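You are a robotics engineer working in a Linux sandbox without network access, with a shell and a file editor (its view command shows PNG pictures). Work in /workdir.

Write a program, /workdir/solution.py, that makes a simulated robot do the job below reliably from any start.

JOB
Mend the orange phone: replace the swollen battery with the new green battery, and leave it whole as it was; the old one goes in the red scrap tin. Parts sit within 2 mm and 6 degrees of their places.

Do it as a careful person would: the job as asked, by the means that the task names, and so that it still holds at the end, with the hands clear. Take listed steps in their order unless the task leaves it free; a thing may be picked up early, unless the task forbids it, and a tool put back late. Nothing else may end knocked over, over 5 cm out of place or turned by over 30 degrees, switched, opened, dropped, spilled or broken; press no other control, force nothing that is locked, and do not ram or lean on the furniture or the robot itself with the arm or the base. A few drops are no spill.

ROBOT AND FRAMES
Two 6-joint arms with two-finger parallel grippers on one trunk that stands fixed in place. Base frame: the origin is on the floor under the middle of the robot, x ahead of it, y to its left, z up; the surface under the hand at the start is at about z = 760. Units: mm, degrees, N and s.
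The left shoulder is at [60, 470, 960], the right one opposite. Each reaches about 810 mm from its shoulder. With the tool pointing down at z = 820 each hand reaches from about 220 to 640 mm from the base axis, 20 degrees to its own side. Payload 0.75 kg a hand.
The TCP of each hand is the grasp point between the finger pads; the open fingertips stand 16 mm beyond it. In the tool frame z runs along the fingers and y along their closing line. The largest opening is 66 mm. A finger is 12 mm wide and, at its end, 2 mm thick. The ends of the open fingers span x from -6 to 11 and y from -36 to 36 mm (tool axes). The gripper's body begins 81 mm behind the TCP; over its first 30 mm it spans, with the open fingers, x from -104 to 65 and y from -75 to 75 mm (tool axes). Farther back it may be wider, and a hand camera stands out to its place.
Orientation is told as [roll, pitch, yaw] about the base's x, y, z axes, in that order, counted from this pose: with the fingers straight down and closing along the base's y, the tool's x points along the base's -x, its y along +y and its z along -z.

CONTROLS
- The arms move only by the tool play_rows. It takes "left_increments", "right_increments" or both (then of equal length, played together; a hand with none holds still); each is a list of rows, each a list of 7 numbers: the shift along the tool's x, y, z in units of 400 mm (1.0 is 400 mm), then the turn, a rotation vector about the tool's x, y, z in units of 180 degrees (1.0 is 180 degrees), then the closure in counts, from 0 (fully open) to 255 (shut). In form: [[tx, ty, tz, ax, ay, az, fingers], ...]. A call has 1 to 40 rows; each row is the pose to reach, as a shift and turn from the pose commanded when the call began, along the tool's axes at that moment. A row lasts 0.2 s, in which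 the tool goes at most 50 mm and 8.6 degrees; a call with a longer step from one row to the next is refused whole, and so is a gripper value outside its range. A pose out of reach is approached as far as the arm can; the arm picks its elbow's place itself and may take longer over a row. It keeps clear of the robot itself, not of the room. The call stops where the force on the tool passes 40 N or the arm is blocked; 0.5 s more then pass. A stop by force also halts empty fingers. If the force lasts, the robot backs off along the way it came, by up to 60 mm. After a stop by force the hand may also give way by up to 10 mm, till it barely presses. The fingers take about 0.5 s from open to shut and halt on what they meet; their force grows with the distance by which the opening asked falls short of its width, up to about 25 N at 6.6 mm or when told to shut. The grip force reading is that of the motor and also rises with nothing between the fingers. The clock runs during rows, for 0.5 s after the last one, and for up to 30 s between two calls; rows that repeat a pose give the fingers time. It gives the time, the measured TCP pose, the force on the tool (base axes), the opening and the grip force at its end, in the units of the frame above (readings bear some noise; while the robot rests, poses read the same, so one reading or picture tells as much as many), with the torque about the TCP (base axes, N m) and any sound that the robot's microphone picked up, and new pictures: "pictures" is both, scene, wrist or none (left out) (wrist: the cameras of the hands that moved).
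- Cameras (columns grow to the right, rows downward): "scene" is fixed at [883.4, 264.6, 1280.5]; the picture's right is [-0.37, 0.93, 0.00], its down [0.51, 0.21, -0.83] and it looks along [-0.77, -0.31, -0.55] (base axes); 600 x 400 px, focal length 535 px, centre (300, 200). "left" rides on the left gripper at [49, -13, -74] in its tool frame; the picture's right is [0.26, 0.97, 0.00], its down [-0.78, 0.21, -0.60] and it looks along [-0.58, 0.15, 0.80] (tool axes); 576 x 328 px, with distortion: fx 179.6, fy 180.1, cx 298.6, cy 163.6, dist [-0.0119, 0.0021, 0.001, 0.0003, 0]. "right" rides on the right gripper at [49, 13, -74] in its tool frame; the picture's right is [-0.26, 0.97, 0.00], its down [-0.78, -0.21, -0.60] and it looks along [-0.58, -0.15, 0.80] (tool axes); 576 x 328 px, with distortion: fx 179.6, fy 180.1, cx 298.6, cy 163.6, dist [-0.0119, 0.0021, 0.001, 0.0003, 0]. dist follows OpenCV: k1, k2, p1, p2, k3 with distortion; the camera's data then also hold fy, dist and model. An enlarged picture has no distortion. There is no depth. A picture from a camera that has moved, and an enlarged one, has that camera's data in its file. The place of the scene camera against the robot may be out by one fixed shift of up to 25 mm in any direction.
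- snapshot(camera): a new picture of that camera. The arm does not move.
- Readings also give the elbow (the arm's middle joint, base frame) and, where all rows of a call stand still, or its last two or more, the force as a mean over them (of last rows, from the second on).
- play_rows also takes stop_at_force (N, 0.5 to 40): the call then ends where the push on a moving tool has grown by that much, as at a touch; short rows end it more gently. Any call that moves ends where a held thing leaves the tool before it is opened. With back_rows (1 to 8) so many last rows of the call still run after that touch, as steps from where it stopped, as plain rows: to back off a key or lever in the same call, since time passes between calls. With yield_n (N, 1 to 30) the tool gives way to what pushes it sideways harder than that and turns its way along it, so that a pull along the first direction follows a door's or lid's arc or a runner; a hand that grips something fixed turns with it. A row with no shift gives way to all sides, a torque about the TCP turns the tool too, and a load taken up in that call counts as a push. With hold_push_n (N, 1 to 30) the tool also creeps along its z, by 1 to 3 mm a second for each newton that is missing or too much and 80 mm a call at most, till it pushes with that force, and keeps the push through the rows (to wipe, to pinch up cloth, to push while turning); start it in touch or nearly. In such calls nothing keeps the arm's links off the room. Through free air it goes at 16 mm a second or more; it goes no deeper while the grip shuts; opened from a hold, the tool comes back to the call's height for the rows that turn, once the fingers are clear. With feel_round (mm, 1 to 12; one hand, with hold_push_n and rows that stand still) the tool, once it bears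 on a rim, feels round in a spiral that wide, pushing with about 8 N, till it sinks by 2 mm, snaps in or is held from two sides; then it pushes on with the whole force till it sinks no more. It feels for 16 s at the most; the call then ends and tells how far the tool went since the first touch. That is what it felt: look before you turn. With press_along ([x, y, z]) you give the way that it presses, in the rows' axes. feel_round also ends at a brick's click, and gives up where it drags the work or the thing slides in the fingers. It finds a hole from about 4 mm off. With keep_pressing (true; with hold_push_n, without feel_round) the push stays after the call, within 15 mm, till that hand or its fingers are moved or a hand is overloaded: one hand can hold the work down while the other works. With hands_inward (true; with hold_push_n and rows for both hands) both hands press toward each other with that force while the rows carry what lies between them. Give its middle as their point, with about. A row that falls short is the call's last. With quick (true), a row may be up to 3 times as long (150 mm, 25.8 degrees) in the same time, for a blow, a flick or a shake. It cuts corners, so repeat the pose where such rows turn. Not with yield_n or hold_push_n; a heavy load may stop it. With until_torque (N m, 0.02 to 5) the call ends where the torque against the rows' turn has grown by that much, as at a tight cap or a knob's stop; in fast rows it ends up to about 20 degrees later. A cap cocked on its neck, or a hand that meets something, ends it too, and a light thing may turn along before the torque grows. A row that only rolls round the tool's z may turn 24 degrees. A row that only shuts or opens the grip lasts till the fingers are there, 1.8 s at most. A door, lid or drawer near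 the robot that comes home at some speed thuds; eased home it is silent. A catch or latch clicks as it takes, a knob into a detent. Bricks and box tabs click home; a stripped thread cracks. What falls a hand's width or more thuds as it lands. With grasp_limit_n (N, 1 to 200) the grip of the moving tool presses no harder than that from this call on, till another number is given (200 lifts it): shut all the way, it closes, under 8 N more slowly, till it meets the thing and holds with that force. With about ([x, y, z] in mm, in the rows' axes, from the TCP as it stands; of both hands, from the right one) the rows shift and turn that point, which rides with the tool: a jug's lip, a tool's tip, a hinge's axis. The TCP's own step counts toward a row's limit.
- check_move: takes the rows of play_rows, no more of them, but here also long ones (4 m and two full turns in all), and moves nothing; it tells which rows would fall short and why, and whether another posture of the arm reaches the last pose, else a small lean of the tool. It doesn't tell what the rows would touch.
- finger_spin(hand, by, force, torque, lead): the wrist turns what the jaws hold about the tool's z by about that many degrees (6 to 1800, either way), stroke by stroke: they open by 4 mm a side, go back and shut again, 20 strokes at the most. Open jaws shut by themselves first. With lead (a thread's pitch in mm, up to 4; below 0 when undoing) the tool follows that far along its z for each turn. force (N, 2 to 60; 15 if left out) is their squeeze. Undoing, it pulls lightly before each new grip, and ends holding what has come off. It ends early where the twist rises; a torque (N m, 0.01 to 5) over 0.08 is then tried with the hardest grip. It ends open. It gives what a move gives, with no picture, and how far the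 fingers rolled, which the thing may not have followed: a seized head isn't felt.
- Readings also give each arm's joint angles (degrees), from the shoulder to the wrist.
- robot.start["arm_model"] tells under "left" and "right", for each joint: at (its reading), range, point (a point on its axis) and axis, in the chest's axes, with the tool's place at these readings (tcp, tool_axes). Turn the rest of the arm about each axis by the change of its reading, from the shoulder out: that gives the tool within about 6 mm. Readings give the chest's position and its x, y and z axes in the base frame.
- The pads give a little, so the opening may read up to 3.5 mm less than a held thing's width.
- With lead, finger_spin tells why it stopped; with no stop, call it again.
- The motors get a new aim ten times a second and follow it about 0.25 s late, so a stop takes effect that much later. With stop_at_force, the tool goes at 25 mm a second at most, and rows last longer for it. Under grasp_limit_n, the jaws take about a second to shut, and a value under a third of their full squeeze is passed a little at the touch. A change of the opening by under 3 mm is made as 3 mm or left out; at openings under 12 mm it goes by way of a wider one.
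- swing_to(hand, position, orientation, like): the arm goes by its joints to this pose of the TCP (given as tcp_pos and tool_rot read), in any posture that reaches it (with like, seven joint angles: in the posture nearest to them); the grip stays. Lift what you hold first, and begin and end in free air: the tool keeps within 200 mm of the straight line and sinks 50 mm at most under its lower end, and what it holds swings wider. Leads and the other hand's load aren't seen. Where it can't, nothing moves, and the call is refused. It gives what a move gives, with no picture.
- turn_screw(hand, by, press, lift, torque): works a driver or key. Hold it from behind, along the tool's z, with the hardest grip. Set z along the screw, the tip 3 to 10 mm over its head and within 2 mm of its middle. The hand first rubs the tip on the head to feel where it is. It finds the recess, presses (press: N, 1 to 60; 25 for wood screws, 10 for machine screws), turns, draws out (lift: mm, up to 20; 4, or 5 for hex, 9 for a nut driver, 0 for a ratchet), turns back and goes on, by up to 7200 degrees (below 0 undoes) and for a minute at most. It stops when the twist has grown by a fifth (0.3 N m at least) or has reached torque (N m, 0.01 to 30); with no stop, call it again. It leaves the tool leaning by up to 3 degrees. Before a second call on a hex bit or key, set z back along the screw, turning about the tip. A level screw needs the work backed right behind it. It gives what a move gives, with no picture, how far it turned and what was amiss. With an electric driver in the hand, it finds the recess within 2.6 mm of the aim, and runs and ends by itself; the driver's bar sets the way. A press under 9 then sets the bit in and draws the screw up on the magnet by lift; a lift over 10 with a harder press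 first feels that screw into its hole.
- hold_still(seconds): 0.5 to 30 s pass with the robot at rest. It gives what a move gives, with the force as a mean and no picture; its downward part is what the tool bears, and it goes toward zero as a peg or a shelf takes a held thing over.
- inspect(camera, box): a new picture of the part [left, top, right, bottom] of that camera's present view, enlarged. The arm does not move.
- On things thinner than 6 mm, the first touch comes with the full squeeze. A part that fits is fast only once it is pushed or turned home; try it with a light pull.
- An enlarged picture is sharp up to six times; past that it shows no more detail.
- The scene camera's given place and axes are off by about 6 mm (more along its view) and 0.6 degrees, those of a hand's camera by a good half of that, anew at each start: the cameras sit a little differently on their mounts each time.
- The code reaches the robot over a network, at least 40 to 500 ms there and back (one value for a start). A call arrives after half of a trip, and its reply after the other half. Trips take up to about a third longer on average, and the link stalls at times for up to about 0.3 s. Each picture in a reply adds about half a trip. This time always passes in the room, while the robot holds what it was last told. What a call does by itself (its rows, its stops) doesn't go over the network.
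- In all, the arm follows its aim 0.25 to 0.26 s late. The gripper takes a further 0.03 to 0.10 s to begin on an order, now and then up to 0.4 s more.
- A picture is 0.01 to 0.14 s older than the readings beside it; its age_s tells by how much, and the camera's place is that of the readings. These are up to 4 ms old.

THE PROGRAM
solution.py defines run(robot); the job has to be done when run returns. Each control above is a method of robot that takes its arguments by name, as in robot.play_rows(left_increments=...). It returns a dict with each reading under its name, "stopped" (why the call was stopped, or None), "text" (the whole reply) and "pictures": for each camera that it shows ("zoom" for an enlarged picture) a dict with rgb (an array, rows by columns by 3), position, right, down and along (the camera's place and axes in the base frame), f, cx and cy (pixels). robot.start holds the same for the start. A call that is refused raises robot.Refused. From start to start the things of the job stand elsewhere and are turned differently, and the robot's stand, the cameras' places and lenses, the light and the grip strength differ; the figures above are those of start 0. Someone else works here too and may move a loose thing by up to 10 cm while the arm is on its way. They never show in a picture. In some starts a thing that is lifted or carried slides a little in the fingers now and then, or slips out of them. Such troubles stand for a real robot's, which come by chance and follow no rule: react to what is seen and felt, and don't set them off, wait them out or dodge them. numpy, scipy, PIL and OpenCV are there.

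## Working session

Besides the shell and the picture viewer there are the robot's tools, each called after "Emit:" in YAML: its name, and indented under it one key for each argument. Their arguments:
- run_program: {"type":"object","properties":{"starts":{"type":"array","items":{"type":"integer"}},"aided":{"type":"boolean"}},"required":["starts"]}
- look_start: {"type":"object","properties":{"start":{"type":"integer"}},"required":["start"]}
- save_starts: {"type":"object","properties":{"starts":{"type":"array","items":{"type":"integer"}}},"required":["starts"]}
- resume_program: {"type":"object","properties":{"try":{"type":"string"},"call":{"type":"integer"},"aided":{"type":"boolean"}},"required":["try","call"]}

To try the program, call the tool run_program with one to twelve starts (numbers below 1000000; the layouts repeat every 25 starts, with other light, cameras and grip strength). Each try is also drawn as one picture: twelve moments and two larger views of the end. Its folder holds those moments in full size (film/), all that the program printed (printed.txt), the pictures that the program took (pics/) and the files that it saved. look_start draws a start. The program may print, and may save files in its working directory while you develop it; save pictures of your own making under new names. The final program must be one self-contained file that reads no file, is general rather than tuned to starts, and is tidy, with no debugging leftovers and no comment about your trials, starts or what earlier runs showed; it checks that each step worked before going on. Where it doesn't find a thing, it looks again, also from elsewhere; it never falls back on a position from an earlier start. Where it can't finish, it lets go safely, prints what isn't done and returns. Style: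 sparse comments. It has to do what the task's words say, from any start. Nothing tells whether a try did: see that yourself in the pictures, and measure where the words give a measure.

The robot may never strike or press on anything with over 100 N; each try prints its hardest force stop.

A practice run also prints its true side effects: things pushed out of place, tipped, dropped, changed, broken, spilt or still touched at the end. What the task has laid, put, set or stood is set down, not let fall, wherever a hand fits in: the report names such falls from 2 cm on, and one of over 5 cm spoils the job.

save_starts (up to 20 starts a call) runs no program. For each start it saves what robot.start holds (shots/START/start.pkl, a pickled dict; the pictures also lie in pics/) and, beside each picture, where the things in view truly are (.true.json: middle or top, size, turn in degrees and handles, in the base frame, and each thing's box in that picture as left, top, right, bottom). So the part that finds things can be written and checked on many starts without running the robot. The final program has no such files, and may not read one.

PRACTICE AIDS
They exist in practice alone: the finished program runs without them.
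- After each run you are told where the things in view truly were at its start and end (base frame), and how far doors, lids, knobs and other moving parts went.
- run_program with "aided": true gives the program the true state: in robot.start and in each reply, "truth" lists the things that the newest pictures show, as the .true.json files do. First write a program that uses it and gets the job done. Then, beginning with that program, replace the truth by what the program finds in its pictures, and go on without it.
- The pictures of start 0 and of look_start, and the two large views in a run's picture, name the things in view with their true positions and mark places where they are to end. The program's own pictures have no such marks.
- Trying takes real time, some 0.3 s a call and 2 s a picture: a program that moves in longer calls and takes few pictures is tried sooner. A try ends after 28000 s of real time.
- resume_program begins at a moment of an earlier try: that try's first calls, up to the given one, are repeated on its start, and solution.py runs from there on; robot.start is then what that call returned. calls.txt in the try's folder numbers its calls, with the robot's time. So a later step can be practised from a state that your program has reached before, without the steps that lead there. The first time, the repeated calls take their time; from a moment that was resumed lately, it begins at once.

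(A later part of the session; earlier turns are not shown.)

View /workdir/runs/121_start309/film.png

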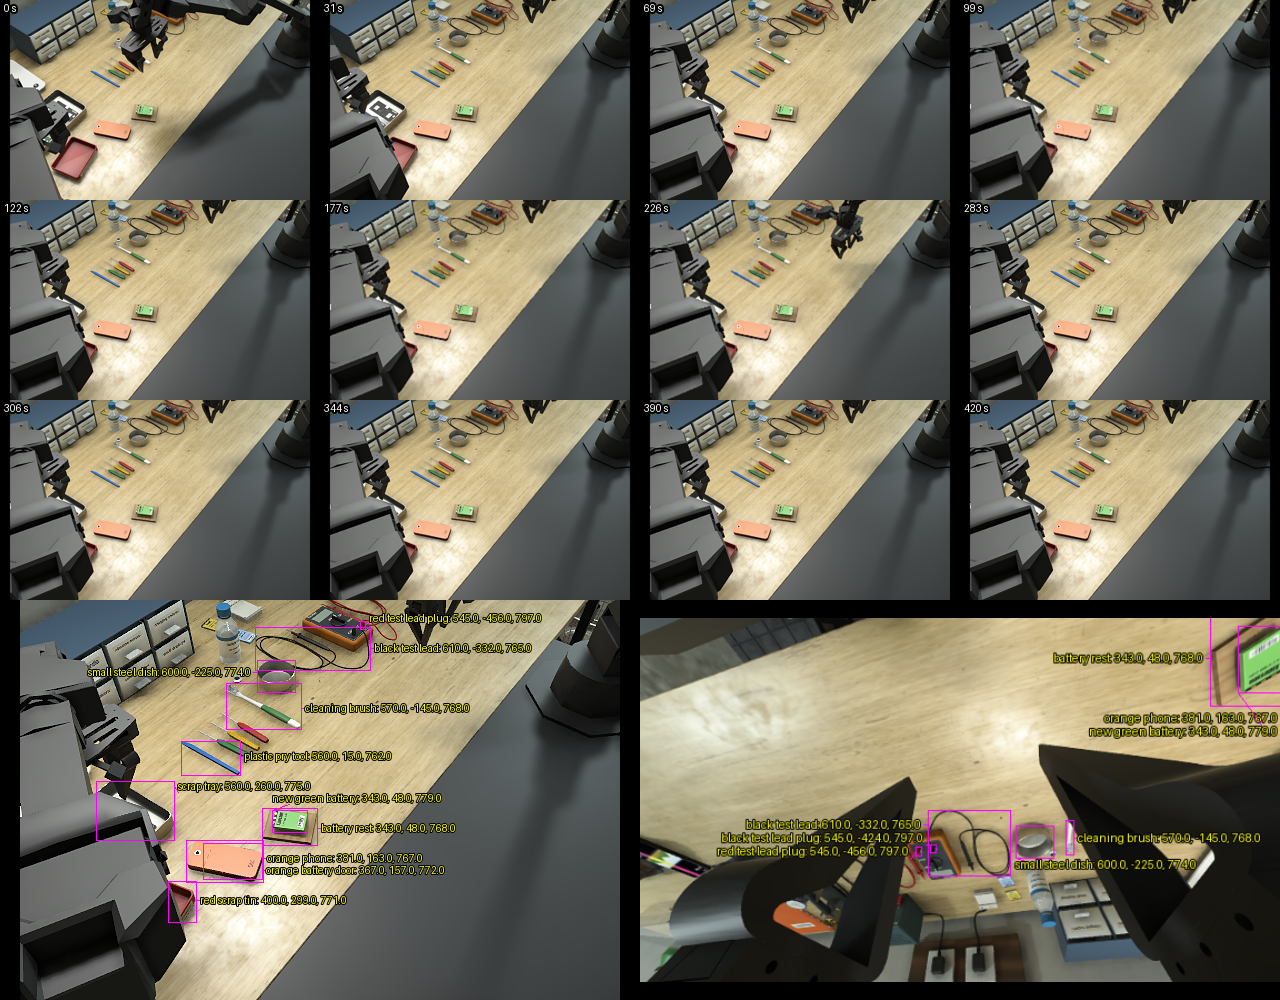

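```bash
cd /workdir && python3 -c "
import cv2,numpy as np
d='runs/121_start309/pics/'
ims=[cv2.resize(cv2.imread(d+n),(576,328)) for n in ['005_zoom.png','009_zoom.png','014_left.png','021_zoom.png','025_zoom.png','012_scene.png']]
cv2.imwrite('pics/chk309.png',np.vstack([np.hstack(ims[i:i+2]) for i in range(0,6,2)]))
"; cat src/see.py
```

```text
ORANGE, RED, GREEN, GREY, DARK = range(5)
CELL = 2.0


def rise(x, low, high):
    return np.clip((x - low) / (high - low), 0, 1)


def square(n):
    return np.ones((n, n), np.uint8)


def sample(image, uv, outside=None):
    flat = uv.reshape(len(uv), -1, 2).astype(np.float32)
    border = dict(borderMode=cv2.BORDER_REPLICATE) if outside is None else dict(borderValue=outside)
    return cv2.remap(image, flat, None, cv2.INTER_LINEAR, **border).reshape(uv.shape[:-1] + image.shape[2:])


class Picture:
    """For each colour, a picture holds how likely a pixel has it and a shade that falls at its edges."""

    def __init__(s, data):
        s.data = data
        s.rgb = data['rgb'].astype(np.float32)
        s.place = frame(upright([data['right'], data['down'], data['along']]), data['position'])
        s.hidden = np.zeros(s.rgb.shape[:2], np.float32)
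        r, g, b = cv2.split(cv2.GaussianBlur(s.rgb, (0, 0), 0.8))
        total = r + g + b + 30
        redness, yellowness = (r - g) / total, (g - b) / total
        warm = rise(redness - 0.45 * yellowness, 0.055, 0.085)
        hue = rise(yellowness / np.maximum(redness, 0.01), 0.2, 0.35)
        light = total / total[total > total.mean()].mean()
        lit, bright = rise(light, 0.25, 0.4), rise(light, 0.35, 0.65)
        s.likely = [warm * hue * lit, warm * (1 - hue), rise(-redness, 0.01, 0.04) * lit,
                    bright * rise(np.abs(redness) + yellowness, 0.11, 0.07), 1 - bright]
        around = cv2.GaussianBlur(total, (0, 0), 4) + 30
        shade = 6 * (r - g) / around
        s.paleness = np.log((b + 15) / (np.maximum(r, g) + 15))
        s.shades = [shade, shade - 3 * (g - b) / around, -shade, 10 * (b - 0.55 * r) / around, -np.sqrt(total / 100)]

    def pixels(s, P):
        d = s.data
        C = apply(inv(s.place), P)
        x, y = (C[..., i] / np.maximum(C[..., 2], 1) for i in (0, 1))
        if 'dist' in d:
            k1, k2, p1, p2, k3 = d['dist']
            r = np.minimum(x * x + y * y, 5)
            x, y = x * k + 2 * p1 * x * y + p2 * (r + 2 * x * x), y * k + p1 * (r + 2 * y * y) + 2 * p2 * x * y
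        return np.stack([d['cx'] - 0.5 + d['f'] * x, d['cy'] - 0.5 + d.get('fy', d['f']) * y], -1)

    def hide(s, P):
        """Marks what lies behind the convex body with these corners."""
        hull = cv2.convexHull(np.clip(s.pixels(P), -5000, 5000).astype(np.int32))
        cv2.fillConvexPoly(s.hidden, hull, 1)

    def shows(s, uv):
        return sample(s.hidden, uv, outside=1) < 0.01


def outline(u0, u1, half, r0=0.0, r1=0.0, step=1.5):
    """Points and outward normals round a rectangle with corner radii r0 at u0 and r1 at u1."""
    out = []
    for u, r, s in ((u0, r0, -1), (u1, r1, 1)):
        out += [(u, v, s, 0) for v in np.arange(-half + r + step / 2, half - r, step)]
        for t in (-1, 1):
            for a in np.arange(step / 2, r * np.pi / 2, step) / max(r, 1e-6):
                nu, nv = s * np.cos(a), t * np.sin(a)
                out.append((u - s * r + r * nu, t * (half - r) + r * nv, nu, nv))
    for t in (-1, 1):
        out += [(u, t * half, 0, t) for u in np.arange(u0 + r0 + step / 2, u1 - r1, step)]
    return np.array(out, float)


def walls(points, low, high, colour):
    """Edges of an upright wall: its foot where it faces the camera, its top where it doesn't."""
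    u = points[:, 0]
    return np.c_[points, low + 0 * u, high + 0 * u, colour + 0 * u]


def prism(*parts):
    E = np.vstack(parts)

    def edges(eye):
        near = ((eye[:2] - E[:, :2]) * E[:, 2:4]).sum(1) > 0
        N = np.c_[E[:, 2:4], np.zeros(len(E))]
        return np.c_[E[:, :2], np.where(near, E[:, 4], E[:, 5])], N, np.cross(N, (0, 0, 1.0)), E[:, 6].astype(int)
    return edges


def finger_edges(opening):
    P, N, D = [], [], []
    for s in (-1, 1):
        y = s * opening / 2
        for start, along, normal in (((5, y, 0), (-10, 0, 0), (0, 0, 1)),
                                     ((-5, y, 0), (-3.7, s * 0.95, -12), (-1, 0, 0.3)),
                                     ((5, y + s * 1.7, 0), (2.44, s * 5.2, -12), (0, s, 0.65))):
            P.append(start + np.linspace(0.12, 0.88, 16)[:, None] * along)
            N.append(np.tile(normal, (16, 1)))
            D.append(np.tile(along, (16, 1)) / 12)
    return lambda eye: (np.vstack(P), np.vstack(N).astype(float), np.vstack(D), np.full(96, DARK))


def finger_corners(opening, side, depths=(0, 75)):
    return np.array([(x, side * (opening / 2 + y), 0.5 - d) for d in depths
                     for x in (-5.5 - 0.31 * d, 5.5 + 0.2 * d) for y in (0.08 * d - 0.5, 2.2 + 0.43 * d)])


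def area(u0, u1, half, weight):
    P = lattice(np.arange(u0 + 0.5, u1), np.arange(0.5 - half, half))
    return np.c_[P, np.full(len(P), weight / len(P))]


def ring(u0, u1, half, weight):
    P = np.vstack([outline(u0 - d, u1 + d, half + d, step=1)[:, :2] for d in range(3, 10)])
    return np.c_[P, np.full(len(P), -weight / len(P))]


def patch(u0, u1, half, weight=1.0):
    """Weighted points that favour a colour inside a rectangle and its absence round it."""
    return np.vstack([area(u0, u1, half, weight), ring(u0, u1, half, weight)])


def between(u, low, high):
    return (u > low) & (u < high)


class Kind:
    """A thing's box, patches of colour and edges; if it looks the same turned about a middle, a spot may tell."""

    def __init__(s, u0, u1, half, top, patches=None, edges=None, middle=None, spot=None, face=None):
        s.low, s.high = np.array([u0, -half, 0.0]), np.array([u1, half, top])
        s.top = top
        s.corners = lattice(*zip(s.low - 0.7, s.high + 0.7))
        s.sole = lattice(np.linspace(u0, u1, 9), np.linspace(-half, half, 5), (0,))
        s.patches, s.edges, s.middle, s.spot, s.face = patches, edges, middle, spot, face or top

    def span(s, grip):
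        """The size along the closing line of a grip."""
        return round(np.abs(grip[:3, 1]) @ (s.high - s.low))

    def end_for_end(s, T):
        return T if s.middle is None else T @ pose(2 * s.middle, yaw=180)


def skirt(points, top):
    return walls(points, np.where(between(points[:, 0], -42, -18), top, top - 5), top, ORANGE)


SHELL = outline(-56, 56, 24, 9, 9)
LENS = walls(outline(39.4, 48.6, 4.6, 4.6, 4.6) * (1, 1, -1, -1), 14.1, 14.1, ORANGE)
HEAD = np.vstack([walls(SHELL[SHELL[:, 0] > 26], 6.5, 14, ORANGE), LENS])
TAIL = skirt(SHELL[SHELL[:, 0] < 26], 14)


def shut_phone(door):
    turn = door[:2, :2].T
    tail = np.c_[TAIL[:, :2] @ turn + door[:2, 3], TAIL[:, 2:4] @ turn, TAIL[:, 4:]]
    return Kind(-56, 56, 24, 14, {ORANGE: patch(-56, 56, 24)}, prism(HEAD, tail), 0, (41, 47, 3))


def bare_phone():
    cap, body = outline(26.3, 56, 24, 0, 9), SHELL[SHELL[:, 0] < 24]
    patches = {ORANGE: patch(26, 56, 24, 0.6), DARK: np.vstack([area(-54, -38, 22, 0.4), ring(-56, 56, 24, 0.4)])}
    edges = prism(HEAD, walls(cap[cap[:, 2] < 0] * (1, 1, -1, -1), 14, 14, DARK),
                  walls(body, 0, np.where(between(body[:, 0], -27, 7), 6.5, 9), DARK))
    return Kind(-56, 56, 24, 14, patches, edges, face=12)


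def battery(colour, spot, *marks):
    """A battery with its label up, and the same with its blank back up."""
    label = outline(-26.5, 22.4, 17)
    front = prism(walls(label, np.where(label[:, 2] > 0, 5.2, 0), 5.2, colour), *marks)
    back = prism(walls(outline(-26.5, 26.5, 17), 0, 5.2, colour))
    return (Kind(-26.5, 26.5, 17, 5.2, {colour: patch(-26.5, 22.4, 17, 1.25)}, front, -2, spot),
            Kind(-26.5, 26.5, 17, 5.2, {colour: patch(-26.5, 26.5, 17, 1.25)}, back, 0))


STICKER = walls(outline(-23.25, -14.85, 12.15) * (1, 1, -1, -1), 5.2, 5.2, GREEN)
SHUT, OPEN = shut_phone(np.eye(4)), bare_phone()
DOOR = Kind(-56, 25.8, 24, 5, {ORANGE: patch(-56, 25.8, 24)}, prism(skirt(outline(-56, 25.8, 24, 9, 0), 5)), -15, (-48, -42, 6))
STRAIGHTS = np.array([point for point in outline(-56, 25.8, 24, 9, 9) if 0 in point[2:]])
DOOR_BACK = Kind(-56, 25.8, 24, 5, DOOR.patches, prism(walls(STRAIGHTS, 0, 5, ORANGE)), -15)
NEW, NEW_BACK = battery(GREEN, (-23, -16, 10), STICKER)
OLD, OLD_BACK = battery(GREY, None)
TIN = Kind(-55, 55, 45, 22, {RED: patch(-55, 55, 45)}, prism(walls(outline(-54.2, 54.2, 44.2, 7.5, 7.5, 2), 5, 22, RED)), 0, face=18)
REST = Kind(-40, 40, 30, 16)


def search(pic, kind, near, reach):
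    """Level poses whose patches suit the picture, with their scores: the best by another pose, then the best in reach."""
    span = np.arange(-reach - 80, reach + 80.1, CELL)
    P = near[:3, 3] + lattice(span, span, (kind.face,)).reshape(len(span), -1, 3)
    uv = pic.pixels(P)
    shown = pic.shows(uv)
    maps = {c: np.where(shown, sample(pic.likely[c], uv), 0.3).astype(np.float32) for c in kind.patches}
    away = np.hypot(*np.meshgrid(span, span))
    close, far = [], []
    for turn in range(-180, 180, 5) if kind.middle is None else range(-90, 90, 5):
        yaw = heading(near) + turn
        score = np.where(away > reach, -9, -away / 4000)
        for colour, points in kind.patches.items():
            kernel = np.zeros((91, 91), np.float32)
            cells = np.round(points[:, :2] @ pose(yaw=yaw)[:2, :2].T / CELL + 45).astype(int)
            np.add.at(kernel, tuple(cells.T), points[:, 2])
            score += cv2.filter2D(maps[colour], -1, kernel)
        for found, part in [(far, score)] + [(close, np.where(away < 16, score, -9))] * (abs(turn) <= 10):
            found.append((part.max(), pose(*P.reshape(-1, 3)[part.argmax(), :2], near[2, 3], yaw=yaw)))
    best = [max(close, key=lambda f: f[0])]
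    for score, T in sorted(far, key=lambda f: -f[0]):
        if len(best) < 5 and all(score > other or moved(T, kept, 15, 25) for other, kept in best):
            best.append((score, T))
    return best


def facing(pic, T, kind, like):
    """The pose or the same end for end: whichever has the pale spot in its place, else the one more like another."""
    def evidence(A):
        def paleness(points):
            return sample(pic.paleness, pic.pixels(apply(A, np.c_[points[:, :2], np.full(len(points), kind.top)]))).mean()

        likeness = 0.015 * A[:3, 0] @ like[:3, 0]
        if kind.spot is None:
            return likeness
        return likeness + paleness(area(*kind.spot, 1)) - paleness(outline(*np.add(kind.spot, (-3, 3, 3))))

    return max(T, kind.end_for_end(T), key=evidence)


def printed(pic, T, u0, u1, half):
    """The share of this patch of a part's upper face that is seen to bear print, and the share that shows at all."""
    us, vs = np.arange(u0, u1, 0.4), np.arange(-half, half, 0.4)
    uv = pic.pixels(apply(T, lattice(us, vs, (NEW.top,)).reshape(len(us), -1, 3)))
    grey = cv2.blur(sample(pic.rgb, uv).sum(-1) + 30, (2, 2))
    ink = cv2.morphologyEx(grey, cv2.MORPH_CLOSE, square(9)) > 1.2 * grey
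    return (ink & pic.shows(uv)).mean(), pic.shows(uv).mean()


def normals(pic, T, P, N, D):
    uv = pic.pixels(apply(T, P))
    t = pic.pixels(apply(T, P + 0.05 * D)) - uv
    n = np.c_[t[:, 1], -t[:, 0]] / (np.linalg.norm(t, axis=1)[:, None] + 1e-9)
    return uv, n * np.sign(((pic.pixels(apply(T, P + 0.05 * N)) - uv) * n).sum(1))[:, None]


def shades_at(pic, colour, uv, blur=0):
    out = np.zeros(uv.shape[:-1])
    for c in np.unique(colour):
        shade = cv2.GaussianBlur(pic.shades[c], (0, 0), blur) if blur else pic.shades[c]
        out[colour == c] = sample(shade, uv[colour == c])
    return out


def best_shift(pic, T, edges, shifts, gap):
    """The pose shifted so that the strongest steps of colour fall on its edges."""
    P, N, D, colour = edges(apply(inv(T), pic.place[:3, 3]))
    n = gap * normals(pic, T, P, N, D)[1][:, None]
    uv = pic.pixels(apply(T, P[:, None] + shifts))
    step = shades_at(pic, colour, uv - n, gap / 2) - shades_at(pic, colour, uv + n, gap / 2)
    return T @ frame(p=shifts[(np.clip(step, -0.7, 0.7) * pic.shows(uv - n) * pic.shows(uv + n)).sum(0).argmax()])


def halfway(pic, uv, n):
    """How far along n the colour is half way from one side's to the other's."""
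    offset = np.zeros(len(uv))
    for _ in range(2):
        c = sample(pic.rgb, uv[:, None] + (offset[:, None] + np.arange(-3, 3.1, 0.5))[..., None] * n[:, None])
        inner, outer = c[:, :2].mean(1), c[:, -2:].mean(1)
        share = np.einsum('ijk,ik->ij', c[:, 2:-2] - outer[:, None], inner - outer) / (((inner - outer) ** 2).sum(1)[:, None] + 1)
        offset = np.clip(offset + (np.clip(share, -0.2, 1.2).mean(1) - 0.5) * 4.5, -2, 2)
    return offset


def fit(pic, T, edges, radii, sigma):
    """Draws a thing's edges onto those of the picture. Gives the pose and the share of edges found."""
    prior = T
    for radius in radii:
        P, N, D, colour = edges(apply(inv(T), pic.place[:3, 3]))
        uv, n = normals(pic, T, P, N, D)
        shown = pic.shows(uv + 2 * n) & pic.shows(uv - 2 * n)
        if shown.sum() < 30:
            return T, 0.0
        s = np.arange(-radius - 1, radius + 1.01, 0.5)
        line = uv[:, None] + s[None, :, None] * n[:, None]
        profile, clear = shades_at(pic, colour, line), pic.shows(line)
        step = (profile[:, :-4] - profile[:, 4:]) * clear[:, :-4] * clear[:, 4:]
        k = np.clip(step.argmax(1), 1, step.shape[1] - 2)
        a, b, c = (step[np.arange(len(k)), k + j] for j in (-1, 0, 1))
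        ok = shown & (b >= a) & (b >= c) & (b > 0.07)
        target = (uv * n).sum(1) + s[k + 2] + halfway(pic, uv + s[k + 2, None] * n, n)
        for turn in range(5):
            at = (pic.pixels(apply(T, P)) * n).sum(1)
            J = np.stack([(pic.pixels(apply(T @ delta(e * 0.01), P)) * n).sum(1) - at for e in np.eye(6)], 1) / 0.01
            scale = max(0.5, radius / (2 + 2 * turn))
            w = ok * np.clip(b / 0.25, 0, 1) / (1 + ((target - at) / scale) ** 2) ** 2
            hold = np.diag((4 * scale / np.asarray(sigma, float)) ** 2)
            T = T @ delta(np.linalg.solve(J.T @ (J * w[:, None]) + hold, J.T @ (w * (target - at)) + hold @ undelta(inv(T) @ prior)))
    pic.last = dict(uv=uv, ok=ok, shown=shown, res=target - at, P=P, b=b)  #DEV
    return T, (ok & (np.abs(target - at) < 1.5)).sum() / shown.sum()


def track(pic, guesses, kind, turns):
    """Fits a thing that lies within a centimetre and about these angles of one of the guessed poses."""
    sigma, span = (50, 50, 50, *turns), np.arange(-10, 10.1)
    fits = []
    for T in guesses:
        fits.append(fit(pic, T, kind.edges, (10, 6, 3, 2), sigma))
        if fits[-1][1] < 0.9:
            shifted = best_shift(pic, T, kind.edges, lattice(span, span, (0,)), 4)
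            fits.append(fit(pic, shifted, kind.edges, (8, 5, 3, 2), sigma))
    return max(fits, key=lambda result: result[1])


def gauge(pic, T):
    """Fits the shut phone's cap and door each by itself. Gives its pose, the door's offset and the share of edges found."""
    wide, flat = (16, 10, 6, 3, 2), (50, 50, 0.001, 0.001, 0.001, 20)
    T = fit(pic, T, prism(HEAD), wide, flat)[0]
    offset = inv(T) @ best_shift(pic, T, prism(TAIL), lattice(range(-16, 1), range(-10, 11), (0,)), 5)
    for radii in [wide] + [(6, 3, 2)] * 5:
        cap, door = fit(pic, T, prism(HEAD), radii, flat)[0], fit(pic, T @ offset, prism(TAIL), radii, flat)[0]
        offset = inv(cap) @ door
        T, share = fit(pic, cap, shut_phone(offset).edges, radii, (50, 50, 50, 15, 15, 20))
    return T, offset, share


def candidates(pic, kind, near, reach, tilt):
    """Likely poses of a thing within reach of another pose, each with its merit."""
    found, sigma = [], (20, 20, 10, tilt, tilt, 10)
    for score, T in search(pic, kind, near, reach):
        if score > 0.25:
            T = facing(pic, fit(pic, T, kind.edges, (6, 4, 3), sigma)[0], kind, near)
            T, share = fit(pic, T, kind.edges, (4, 3), sigma)
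            if share > 0.4 and score + share > 1.1:
                found.append((score + share, T))
                found[-1] += (score, share)  #DEV
    pic.found = np.round([f[2:] for f in sorted(found, key=lambda f: -f[0])], 2).tolist()  #DEV
    if found: fit(pic, max(found, key=lambda f: f[0])[1], kind.edges, (3,), sigma)  #DEV
    return found
```

View /workdir/pics/chk309.png

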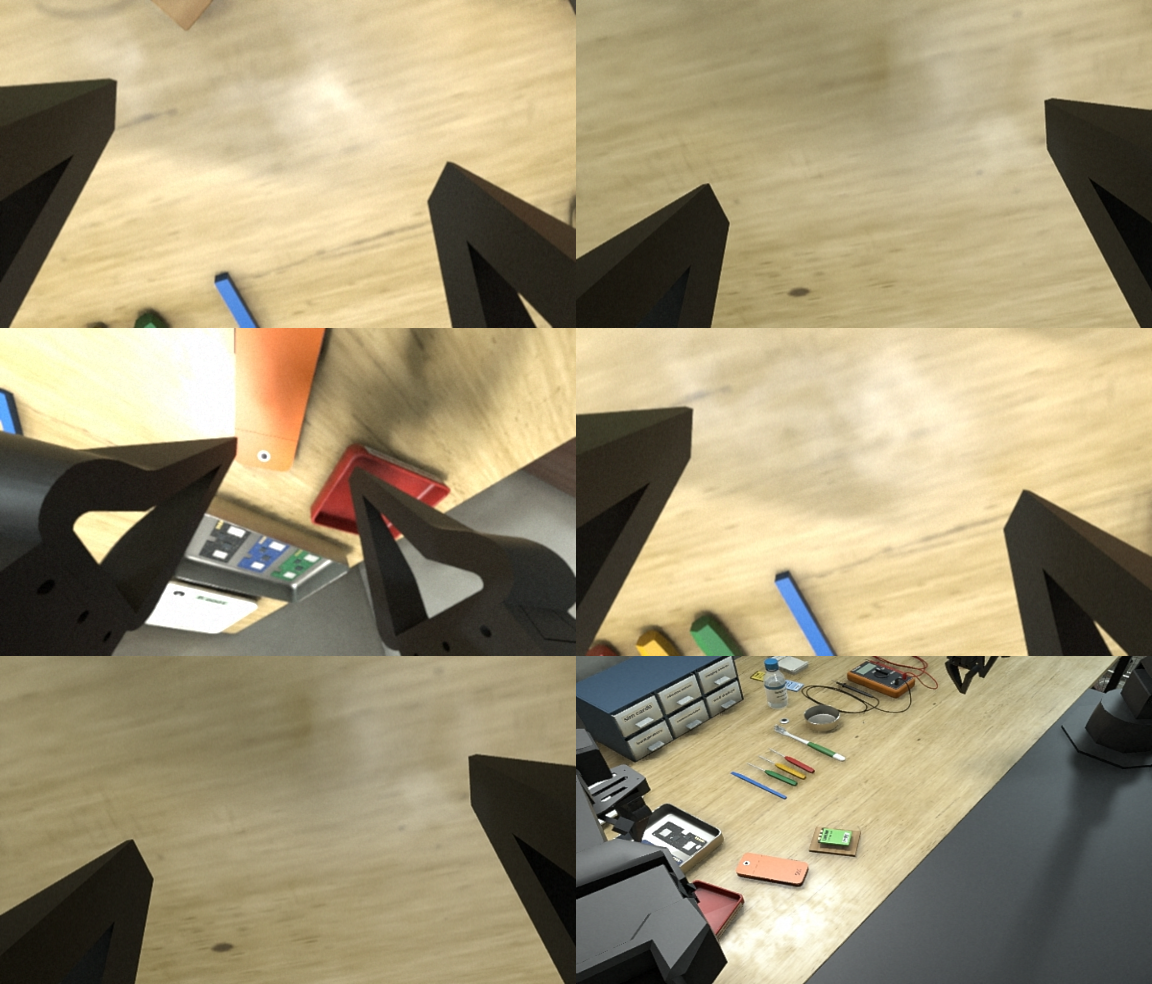

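```bash
cd /workdir && cat src/job.py
```

```text
LOOK = 45
ATTEMPTS = 18
PULLS = [(4, 0, 0)] + [(1.5, 0, 0)] * 5 + [(1.5, 1.5, 0)] * 7 + [(1, 1.5, 1.5)] * 16


class Job:
    def __init__(s, robot):
        s.robot, s.rig = robot, Rig(robot)
        s.hands = s.rig.hands
        s.site = site = Site(s.hands)
        s.phone, s.door, s.old, s.new, s.tin = site.phone, site.door, site.old, site.new, site.tin
        s.scene = Picture(robot.start['pictures']['scene'])
        s.shift, s.home = np.zeros(3), None

    # Seeing

    def glance(s, things, fresh=False):
        """Checks with the scene camera where these things lie, and gives those that it sees."""
        s.scene = Picture(s.rig.call('snapshot', camera='scene')['pictures']['scene'])
        s.scene.place[:3, 3] += s.shift
        for held in filter(None, map(s.site.held, s.hands)):
            s.scene.hide(held.box())
        found = {thing: s.site.spot(s.scene, thing, thing.T, 330 if thing.misses else 130) for thing in things}
        for thing, T in found.items():
            seen(s, None, s.scene, thing, T, 0, 'scene')  #DEV
            if T is not None and (fresh or thing.misses or moved(T, thing.T) and moved(thing.kind.end_for_end(T), thing.T)):
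                thing.T = T
        return [thing for thing in things if found[thing] is not None]

    def survey(s, fresh=False):
        """Finds the loose things again; the hands look for what stays missing."""
        things = [thing for thing in s.site.lying(but=s.site.rest) if thing is not s.old or thing.misses]
        found = s.glance(things, fresh)
        for thing in things:
            if thing.misses > (thing in found):
                s.hunt(thing)
        if s.new.within is None and not s.new.upsets and s.new.T[2, 3] > BENCH + REST.top - 4:
            s.site.rest.T = raised(level(s.new.T), BENCH - s.new.T[2, 3])

    def hunt(s, thing):
        stands = sorted(lattice((280, 380), (-200, -70, 70, 200)), key=lambda p: np.linalg.norm(p + (60, 0) - thing.T[:2, 3]))
        for x, y in stands:
            hand = s.hands[int(y < 0)]
            s.fly(hand, tips(x, y, BENCH + 110))
            pic = s.view(hand)
            s.park(hand)
            for z in (thing.T[2, 3], BENCH):
                T = s.site.spot(pic, thing, pose(x + 60, y, z, yaw=heading(thing.T)), 180)
                note('hunt', thing.name, x, y, pic.found)  #DEV
                if T is not None:
                    thing.T, thing.misses = T, 0
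                    return
        raise Trouble(f'the {thing.name} is not to be seen')

    def view(s, hand, around=None, part=None):
        """A picture in which the part under the hand is measured anew and then left out."""
        part = part or s.site.held(hand)
        pic = hand.picture(around if around is None or part is None else np.vstack([around, part.box()]))
        if part:
            if part.within is hand:
                T, share = track(pic, [part.clamped()], part.kind, (0.3, 3, 2))
            else:
                T, share = track(pic, [part.T], part.kind, (2, 2, 10))
            seen(s, hand, pic, part, T, share, 'held')  #DEV
            if share > 0.5:
                part.T = T
            pic.hide(part.box())
        return pic

    def measure(s, pic, thing, T, tilt):
        """A thing's pose refined, and the share of its edges found. An upset part may lean or lie upside down, the door sit askew."""
        upset = thing.upsets and thing is not s.phone
        turns = (15, 15, 20) if upset else (tilt, tilt, 20)
        start = T
        T, share = track(pic, [T], thing.kind, turns)
        if upset and thing.back:
            side = thing.upper_side(pic, T)
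            if side is not thing.kind:
                thing.kind, T, share = side, facing(pic, at_height(pic, T, thing.T[2, 3]), side, thing.T), 0
                note('SIDE', thing.name, 'front' if side is thing.front else 'back')  #DEV
        if share < (0.95 if upset else 0.8):
            leans = [at_height(pic, T, BENCH + 7) @ pose(roll=roll) for roll in (-28, 28)]
            leans += [level(T) @ pose(0, 0, 0, *lean) for lean in lattice((-14, 0, 14), (-14, 0, 14))]
            T, share = track(pic, [T] + (leans if upset else [level(T)]), thing.kind, turns)
        if upset and share < 0.9:
            T, share = track(pic, [T, facing(pic, T, thing.kind, T)], thing.kind, turns)
        if share < 0.88 and thing is s.phone is s.door.within:
            guesses = T, at_height(pic, T, thing.T[2, 3]), at_height(pic, start, thing.T[2, 3]), T @ pose(yaw=180)
            cap, offset, better = max((gauge(pic, guess) for guess in guesses), key=lambda result: result[2])
            note('GAUGE', undelta(offset), share, better)  #DEV
            if better > max(share + 0.1, 0.8):
                T, share = cap, better
                s.site.assign(s.door, s.phone, offset @ s.door.seat)
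        fit(pic, T, thing.kind.edges, (2,), (50, 50, 50, *turns))  #DEV
        return T, share

    def look(s, hand, thing, reach=0, part=None):
        """Measures a thing from the hand; with a reach, after searching that far round where it should be."""
        T, tilt, share = thing.T, 1, 0
        truing = reach and thing is s.phone and not s.site.held(hand)
        if reach:
            pic = s.view(hand, part=part)
            for dz, tilt in ((0, 2), (10, 15), (-12, 2)):
                T = s.site.find(pic, thing, raised(thing.T, dz), reach, tilt)
                if T is not None:
                    break
            seen(s, hand, pic, thing, T, pic.found, 'wide')  #DEV
        if T is None and lean_of(thing.T) > 12:
            T = thing.T
        if T is not None:
            pic = s.view(hand, apply(T, thing.kind.corners), part)
            T, share = s.measure(pic, thing, T, 15 if truing else tilt)
            seen(s, hand, pic, thing, T, share, 'zoom')  #DEV
        if share <= (0.8 if share and s.site.doubtful(thing, T) else 0.62):
            thing.misses += 1
            raise Trouble(f'the {thing.name} is not where it was')
        if truing and share > 0.85 and lean_of(hand.raw(T)) < 10 and abs(T[2, 3] - BENCH) < 18:
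            T = hand.true_up(T)
            note(hand.side, 'skew', rel(frame(hand.skew))[3:], 'lift', hand.lift)  #DEV
        thing.T, thing.misses = T, 0

    def approach(s, hand, thing, go, reach=130):
        """Goes to where a thing should be and looks, until it is there."""
        for looks_left in (2, 1, 0):
            expected = thing.T
            go()
            try:
                s.look(hand, thing, reach)
            except Trouble:
                if not (looks_left and s.site.held(hand)):
                    raise
                s.glance([thing])
            else:
                if not moved(thing.T, expected, 30):
                    return
        raise Trouble(f'the {thing.name} does not stay put')

    def visit(s, thing):
        _, hand, grip, _ = cheapest([s.site.route(thing, thing.T, [thing.T])], f'way to reach the {thing.name}')
        s.approach(hand, thing, lambda: s.fly(hand, raised(level(thing.T) @ grip, LOOK + 15)))
        return hand

    # Moving

    def fly(s, hand, goal):
        way = [raised(T, BENCH + 70 - T[2, 3]) for T in (hand.T, goal) if T[2, 3] < BENCH + 62]
        hand.travel(*way, goal)

    def park(s, hand):
        hand.flex()
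        goal = s.site.parking(hand, s.scene.place[:3, 3])
        if np.linalg.norm((goal - hand.T)[:3, 3]) > 30:
            hand.asked = WIDE
            s.fly(hand, goal)

    def draw_clear(s, hand, thing, grip, near):
        """Slides a thing away from what hems it in, under one fingertip as the jaws close. Tells whether it did."""
        shift = s.site.hemming(thing, grip, near) and s.site.way_out(hand, thing, grip)
        if not shift:
            return False
        opening = min(2 * abs(shift) + hand.span / 2 + 4, WIDE)
        beside = level(thing.T) @ frame(grip[:3, :3], (thing.kind.middle or 0, 0, 0)) @ pose(0, np.sign(shift) * opening / 2)
        hand.travel(thing.T @ raised(grip, 34))
        hand.jaws(opening)
        hand.travel(raised(beside, 32))
        hand.settle(raised(beside, 26), (2, 2, 3))
        hand.lower(raised(beside, -12), 2.5)
        hand.jaws(opening - 2 * abs(shift))
        note('drawn', shift, hand.force)  #DEV
        thing.T = level(thing.T) @ frame(p=shift * grip[:3, 1])
        hand.travel(raised(hand.T, 30))
        return True

    def draw_in(s, thing, goal):
        """Slides a far thing to a goal under the shut fingertips."""
        _, hand, first, last = s.site.raking(thing, goal)
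        s.approach(hand, thing, lambda: s.fly(hand, raised(level(thing.T) @ first, LOOK)))
        start = level(thing.T) @ first
        hand.jaws(0)
        hand.travel(raised(start, 16), speed=10)
        hand.settle(raised(start, 10), (2, 2, 3))
        hand.lower(raised(start, -12), 2.5)
        hand.slide(goal @ last)
        note('drawn in', rel(goal), reltip(first), reltip(inv(goal) @ hand.T), hand.force)  #DEV
        thing.T = goal
        s.release(hand)
        hand.jaws(WIDE)
        s.look(hand, thing, 130)
        s.park(hand)
        if moved(thing.T, goal, 30, 30):
            raise Trouble(f'the {thing.name} did not slide along')

    def take(s, hand, thing, grip, may_slide=True):
        sight = s.phone if thing is s.door and thing.within is s.phone else thing
        planned, hand.span = thing.T, thing.kind.span(grip)
        hand.asked = hand.span + PLAY
        s.approach(hand, sight, lambda: s.fly(hand, raised(thing.T @ grip, LOOK)), 35 if thing.within else 130)
        if moved(thing.T, planned, 35):
            raise Trouble(f'the {thing.name} lies elsewhere')
        if thing.upsets and may_slide and s.draw_clear(hand, thing, grip, 2):
            return s.take(hand, thing, grip, may_slide=False)
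        if 0 < thing.upsets < 5 and s.tin in s.site.hemming(thing, grip, 2):
            raise Trouble(f'the {thing.name} lies too close to the tin')
        above = thing.kind.top + 6 - grip[2, 3]
        hover = above + 4 + s.site.overtopped(thing, grip)
        for height, tolerance in [(above, (2, 2, 3))] + [(0, (1, 1, 0.7))] * 4:
            if hover:
                hand.travel(thing.T @ raised(grip, hover))
            hand.settle(thing.T @ raised(grip, height), tolerance)
            s.look(hand, sight)
            off = np.abs(error(inv(thing.T) @ hand.T, grip))
            if np.all(off < (2, 2, 1.2, 3, 4, 3)):
                break
            hover = off[2] + 2 if hand.force[2] > TOUCH else 0
            if hover and off[2] > height + tolerance[2] + 0.5:
                s.rig.relax(hand)
                if may_slide and s.draw_clear(hand, thing, grip, 12):
                    return s.take(hand, thing, grip, may_slide=False)
                hand.jaws(max(hand.asked - 4.5, hand.span + 2))
                note('narrowed', hand.opening)  #DEV
        if np.any(off[:3] > (5, 4, 4 if thing.within is None and s.site.clear(thing) else 2.5)):
            raise Trouble(f'the fingers do not get to the {thing.name}')
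        if hand.force[2] > 2 * TOUCH:
            s.rig.relax(hand)
        hand.jaws(0, FIRM if grip is HOLD else thing.squeeze)
        if not hand.holds():
            raise Trouble(f'the fingers missed the {thing.name}')
        s.look(hand, sight)

    def release(s, hand):
        if hand.asked == 0:
            s.rig.relax(hand)
            hand.jaws(min(hand.opening + PLAY, WIDE))
        thing = s.site.held(hand)
        if thing:
            thing.pass_to(None)
            thing.upsets = int(not s.site.clear(thing))
        if hand.T[2, 3] < BENCH + 45:
            hand.travel(raised(hand.T, BENCH + 55 - hand.T[2, 3]))

    def carry(s, thing, goal):
        """Brings a held thing over a goal, just high enough to clear all that lies on the bench."""
        hand = thing.within
        for T, speed in ((thing.T, 8), (goal, 15)):
            hand.travel(raised(T, CARRY - T[2, 3]) @ inv(thing.place), speed=speed, load=apply(thing.place, thing.kind.corners))
            if not hand.holds():
                raise Trouble(f'the {thing.name} has slipped')

    def lay(s, thing, goal):
        hand = thing.within
        s.view(hand, thing.box())
        hand.travel(raised(goal, 9) @ inv(thing.place), speed=10)
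        hand.lower(raised(goal, -12) @ inv(thing.place))
        s.release(hand)
        thing.T = goal
        s.look(hand, thing, 130)

    def put(s, thing, goal):
        s.carry(thing, goal)
        s.lay(thing, goal)

    def fetch(s, thing, goals, seating=False):
        """Takes a thing with a hand and a grip that get it to one of the goals, by way of a free place if need be."""
        nearer = s.site.nearer(thing)
        if nearer is not None:
            s.draw_in(thing, nearer)
        awkward = seating and thing.within is None and thing.upsets > 1
        if awkward or s.site.route(thing, thing.T, goals, seating)[0] == np.inf:
            stop = s.site.stopover(thing, goals, seating)
            hand = s.fetch(thing, [stop])
            s.put(thing, stop)
            s.park(hand)
        cost, hand, grip, _ = cheapest([s.site.route(thing, thing.T, goals, seating)], f'grip for the {thing.name}')
        note('fetch', thing.name, hand.side, reltip(grip), cost)  #DEV
        thing.tried(grip)
        try:
            s.take(hand, thing, grip)
        finally:
            thing.upsets += 1
        s.site.assign(thing, hand, inv(hand.T) @ thing.T)
        return hand

    def turn_over(s, part):
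        """Sets a held part down, takes it by one end, stands it on the other and lays it over."""
        carrier, (grip, up, over) = part.within, somersault(part.back)
        s.put(part, s.site.aside(part, lambda T: s.site.turning(part.back, T)[0]))
        s.park(carrier)
        _, hand, part.T = cheapest([s.site.turning(part.back, level(part.T))], f'way to turn the {part.name} over')
        s.take(hand, part, grip)
        T = level(part.T)
        try:
            hand.travel(*(T @ G for G in up), speed=10)
            hand.picture()  #DEV
            hand.lower(T @ raised(over[0], -18))
            hand.picture()  #DEV
            foot = frame(p=(hand.T - T @ over[0])[:3, 3] - 4 * UP) @ T
            hand.travel(*(foot @ G for G in over), speed=5)
            note('laid over', rel(inv(T) @ foot), reltip(inv(T) @ hand.T), hand.force, hand.opening)  #DEV
            hand.picture()  #DEV
            part.kind = part.front
        finally:
            part.upsets = 1
        s.release(hand)

    def pull_out(s, part):
        """One hand holds the phone down while the other pulls a latched part off it."""
        if s.site.roles(s.phone.T)[0] + s.site.hindrance(s.phone, s.phone.T, HOLD) > 2.5 or not s.site.clear(s.phone):
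            s.shift_phone(s.site.workplace())
        _, holder, worker = cheapest([s.site.roles(s.phone.T)], 'way to reach the phone with both hands')
        s.take(holder, s.phone, HOLD)
        for _ in range(6):
            if holder.force[2] < 17:
                s.rig.load({holder: UP * (holder.force[2] - 21) * 0.6})
        s.rig.catches = 0
        s.take(worker, part, part.pull)
        s.pull(holder, worker, part)
        s.release(holder)
        s.park(holder)

    def pull(s, holder, worker, part):
        """Pulls harder step by step, first up and then also lengthwise. A part that rises but still drags has the phone on it."""
        start, place, gap = worker.T, inv(worker.T) @ part.T, (worker.T - holder.T)[2, 3]

        def risen():
            return (worker.T - holder.T)[2, 3] > gap + 10

        try:
            s.rig.relax(worker)
            for up, down, apart in PULLS:
                apart = apart * s.phone.T[:3, 0]
                s.rig.load({worker: up * UP - apart, holder: apart - down * UP * (holder.force[2] < 25.5)})
                note('pull', worker.T[2, 3] - start[2, 3], worker.force, np.linalg.norm(worker.force), 'at', worker.T[:3, 3], 'holder', holder.T[:3, 3], holder.force, s.rig.catches)  #DEV
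                strained = np.linalg.norm(worker.force) > 31 or np.linalg.norm(holder.force) > 35
                if s.rig.catches < 0 or risen() or strained or not (worker.holds() and holder.holds()):
                    break
            if s.rig.catches < 0:
                worker.travel(raised(start, 22), speed=5)
                note('lifted', worker.T[2, 3] - start[2, 3], worker.force, s.rig.catches)  #DEV
        finally:
            popped = s.rig.catches < 0
            free = risen() and holder.holds() and (popped or worker.force[2] > -8)
            if free if worker.holds() else popped:
                s.site.assign(part, worker, place)
        if part.within is s.phone:
            if worker.holds():
                worker.travel(start, speed=5)
            raise Trouble(f'the {part.name} did not come loose')

    def shift_phone(s, goal):
        note('phone to', rel(goal))  #DEV
        hand = s.fetch(s.phone, [goal])
        if s.home is None:
            s.home = level(s.phone.T)
        s.put(s.phone, goal)
        s.park(hand)

    def misfit(s, part):
        """How far a part is from its seat, against what a snap needs."""
        off = undelta(inv(s.phone.T @ part.seat) @ part.T)
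        note('misfit', off)  #DEV
        return (np.abs(off) / (1.3, 1.0, 3.0, 5, 4, 2.5)).max()

    def snapped(s):
        return s.rig.catches > 0

    def whole(s):
        return s.door.within is s.phone and s.snapped() and s.misfit(s.door) < 1.2

    def line_up(s, hand, part):
        """Sets a held part lightly on its seat, again and again until it lies true."""
        def aim(back, up):
            return s.phone.T @ pose(-back * (part is s.door), 0, up) @ part.seat @ inv(part.place)

        hand.travel(aim(4, 14), speed=10)
        hand.settle(aim(3, 9), (1.5, 1.5, 2))
        for attempt in range(5):
            s.look(hand, s.phone)
            hand.settle(aim(1.5, 4), (0.6, 0.6, 1))
            s.look(hand, s.phone)
            hand.lower(aim(0.6, -3), 1.2)
            s.look(hand, s.phone)
            if s.snapped() or s.misfit(part) < 1 + 0.2 * attempt:
                return
            hand.travel(raised(hand.T, 5))
            hand.travel(aim(1.5, 5))
        raise Trouble(f'the {part.name} does not line up')

    def press(s, hand, limit):
        for _ in range(14):
            if s.snapped() or hand.force[2] > limit:
                break
            s.rig.load({hand: -3 * UP})
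            note('press', hand.T[:3, 3], hand.force, s.rig.catches)  #DEV

    def in_seat(s, hand, part):
        s.look(hand, s.phone, part=part)
        return s.misfit(part) < 2

    def press_from_above(s, hand, part):
        if not s.in_seat(hand, part):
            raise Trouble(f'the {part.name} is not in its seat')
        top = frame(hand.T[:3, :3], apply(part.T, (part.kind.middle - 2, 0, part.kind.top)))
        hand.jaws(0)
        hand.travel(raised(top, 10), speed=10)
        hand.settle(raised(top, 7), (2, 2, 2))
        hand.lower(raised(top, -6))
        s.press(hand, 32)
        s.rig.relax(hand)
        hand.travel(raised(hand.T, 45))
        hand.jaws(WIDE)

    def tug(s, hand, part):
        """Lifts a part that lies on the phone; if the phone comes along, it is fast and is set down again."""
        home = level(s.phone.T)
        hand.travel(raised(hand.T, 12), speed=4)
        s.phone.T = raised(s.phone.T, 6)
        s.look(hand, s.phone, 40)
        note('tug', (part.T - s.phone.T @ part.seat)[:3, 3])  #DEV
        if np.linalg.norm((part.T - s.phone.T @ part.seat)[:3, 3]) > 6:
            return False
        s.rig.catches = 1
        s.site.assign(part, s.phone, part.seat)
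        s.phone.pass_to(hand)
        s.lay(s.phone, home)
        return True

    def seat(s, part):
        """Fits a part and presses it home. If no snap is heard, the next attempt tries it with a light pull."""
        if part.within is s.phone and s.snapped():
            return
        hand = s.fetch(part, [s.phone.T @ part.seat], seating=True)
        if part.kind is part.back:
            s.turn_over(part)
            raise Trouble(f'the {part.name} lay upside down')
        if s.phone.covers(part.T) and s.tug(hand, part):
            return
        s.approach(hand, s.phone, lambda: s.carry(part, s.site.lookout(part)))
        s.carry(part, s.phone.T @ part.seat)
        s.rig.catches, seated = 0, False
        try:
            s.line_up(hand, part)
            s.press(hand, 26)
            s.release(hand)
            if not s.snapped():
                s.press_from_above(hand, part)
                seated = s.in_seat(hand, part)
        finally:
            if seated or s.snapped():
                s.site.assign(part, s.phone, part.seat)
        if not s.snapped():
            raise Trouble(f'the {part.name} was not heard to snap in')
        s.look(hand, s.phone)

    def empty_hands(s):
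        s.rig.relax(*(hand for hand in s.hands if hand.asked == 0))
        for hand in sorted(s.hands, key=lambda h: s.site.held(h) is not None):
            thing = s.site.held(hand)
            if thing:
                hand.jaws(0, thing.squeeze)
                if hand.holds():
                    s.glance([other for other in s.site.lying() if other.misses and other.kind.edges])
                    s.put(thing, s.site.aside(thing))
                else:
                    thing.pass_to(None)
                    thing.T, thing.upsets = pose(*thing.T[:2, 3], BENCH, yaw=heading(thing.T)), 1
            s.release(hand)
            s.park(hand)

    def recover(s):
        """Leaves both hands empty and parked, and what they held on the bench."""
        for _ in range(4):
            try:
                return s.empty_hands()
            except Exception as trouble:
                print('Trouble:', trouble)
                troubled(s)  #DEV
        for hand in s.hands:
            with contextlib.suppress(Trouble, s.robot.Refused):
                if s.site.held(hand):
                    hand.lower(raised(hand.T, -60), 3)
                s.release(hand)

    # The steps

    def get_ready(s):
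        """Finds the things, then lines up the hands' cameras with the fingers and the scene camera with the hands."""
        site = s.site
        for thing in (s.phone, s.new, s.tin):
            T = site.spot(s.scene, thing, thing.T, 330)
            if T is not None:
                thing.T, thing.misses = T, 0
        site.rest.T = raised(s.new.T, -REST.top)
        site.bench = Bench(s.scene, site.lying())
        for hand in s.hands:
            s.park(hand)
        for hand in s.hands:
            s.calibrate(hand)
            s.park(hand)
        s.survey()
        s.park(s.visit(s.phone))
        T = s.phone.T
        s.survey(fresh=True)
        shift = np.r_[(T - s.phone.T)[:2, 3], 0]
        note('shift', shift)  #DEV
        if np.linalg.norm(shift) > 60:
            raise Trouble('the cameras disagree about the phone')
        s.shift += shift
        site.bench.shift = s.shift
        s.survey(fresh=True)

    def calibrate(s, hand):
        views, share = [], 0
        for T in s.site.backdrops(hand):
            s.fly(hand, T)
            share = hand.calibrate(views)
            if share > 0.97:
                break
        if share < 0.85:
            raise Trouble(f'the {hand.side} camera does not make out its fingers')

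    def open_phone(s):
        if s.door.within is s.phone:
            s.pull_out(s.door)
        elif not s.site.clear(s.door):
            s.fetch(s.door, [s.door.T])
        hand, place = s.door.within, level(s.phone.T)
        if hand:
            s.put(s.door, s.site.aside(s.door))
            s.park(hand)
        if not s.glance([s.phone]) and s.site.still_shut(s.scene):
            s.home = place if s.home is None else s.home
            raise Trouble('the phone came along with its door')

    def scrap_old(s):
        def goal():
            grip = inv(s.old.place)
            return cheapest(((hand.effort(T @ grip), T) for T in s.site.in_tin()), 'way to the tin')[1]

        def landed(hand):
            if s.tin.covers(s.old.T):
                s.look(hand, s.tin, 40)
            if s.site.scrapped():
                s.old.pass_to(s.tin)
            return s.old.within is s.tin

        if s.old.within is s.phone:
            s.pull_out(s.old)
        elif s.old.within is None:
            hand = s.visit(s.old)
            if not landed(hand):
                s.park(hand)
                s.fetch(s.old, s.site.in_tin())
        if s.old.within in s.hands:
            hand = s.old.within
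            s.approach(hand, s.tin, lambda: s.carry(s.old, goal()))
            s.put(s.old, goal())
            if not landed(hand):
                raise Trouble('the swollen battery does not lie flat in the tin')

    def close_phone(s):
        if s.door.within is s.phone and s.snapped():
            s.park(s.visit(s.phone))
            if not s.whole():
                s.pull_out(s.door)
                s.empty_hands()
        s.seat(s.door)
        if not s.whole():
            raise Trouble('the door sits askew')

    def put_back(s):
        if not s.whole():
            s.close_phone()
            s.empty_hands()
        if s.home is not None and moved(s.phone.T, s.site.near(s.phone, s.home)):
            s.shift_phone(s.site.near(s.phone, s.home))
        if not s.whole():
            raise Trouble('the door no longer sits fast and true')

    def attempt(s, step):
        for _ in range(ATTEMPTS):
            try:
                if s.site.bench:
                    s.survey()
                step()
                for hand in s.hands:
                    s.park(hand)
                return True
            except Exception as trouble:
                print('Trouble:', trouble)
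                troubled(s)  #DEV
                s.recover()
        return False


def run(robot):
    robot = Counted(robot)  #DEV
    job = Job(robot)
    steps = [('find the things', job.get_ready), ('take off the door', job.open_phone),
             ('put the swollen battery in the tin', job.scrap_old), ('fit the new battery', lambda: job.seat(job.new)),
             ('refit the door', job.close_phone), ('put the phone back', job.put_back)]
    for k, (name, step) in enumerate(steps):
        begin(job, name)  #DEV
        if not job.attempt(step):
            print('Not done:', ', '.join(name for name, _ in steps[k:]))
            return
    print('Done.')
```

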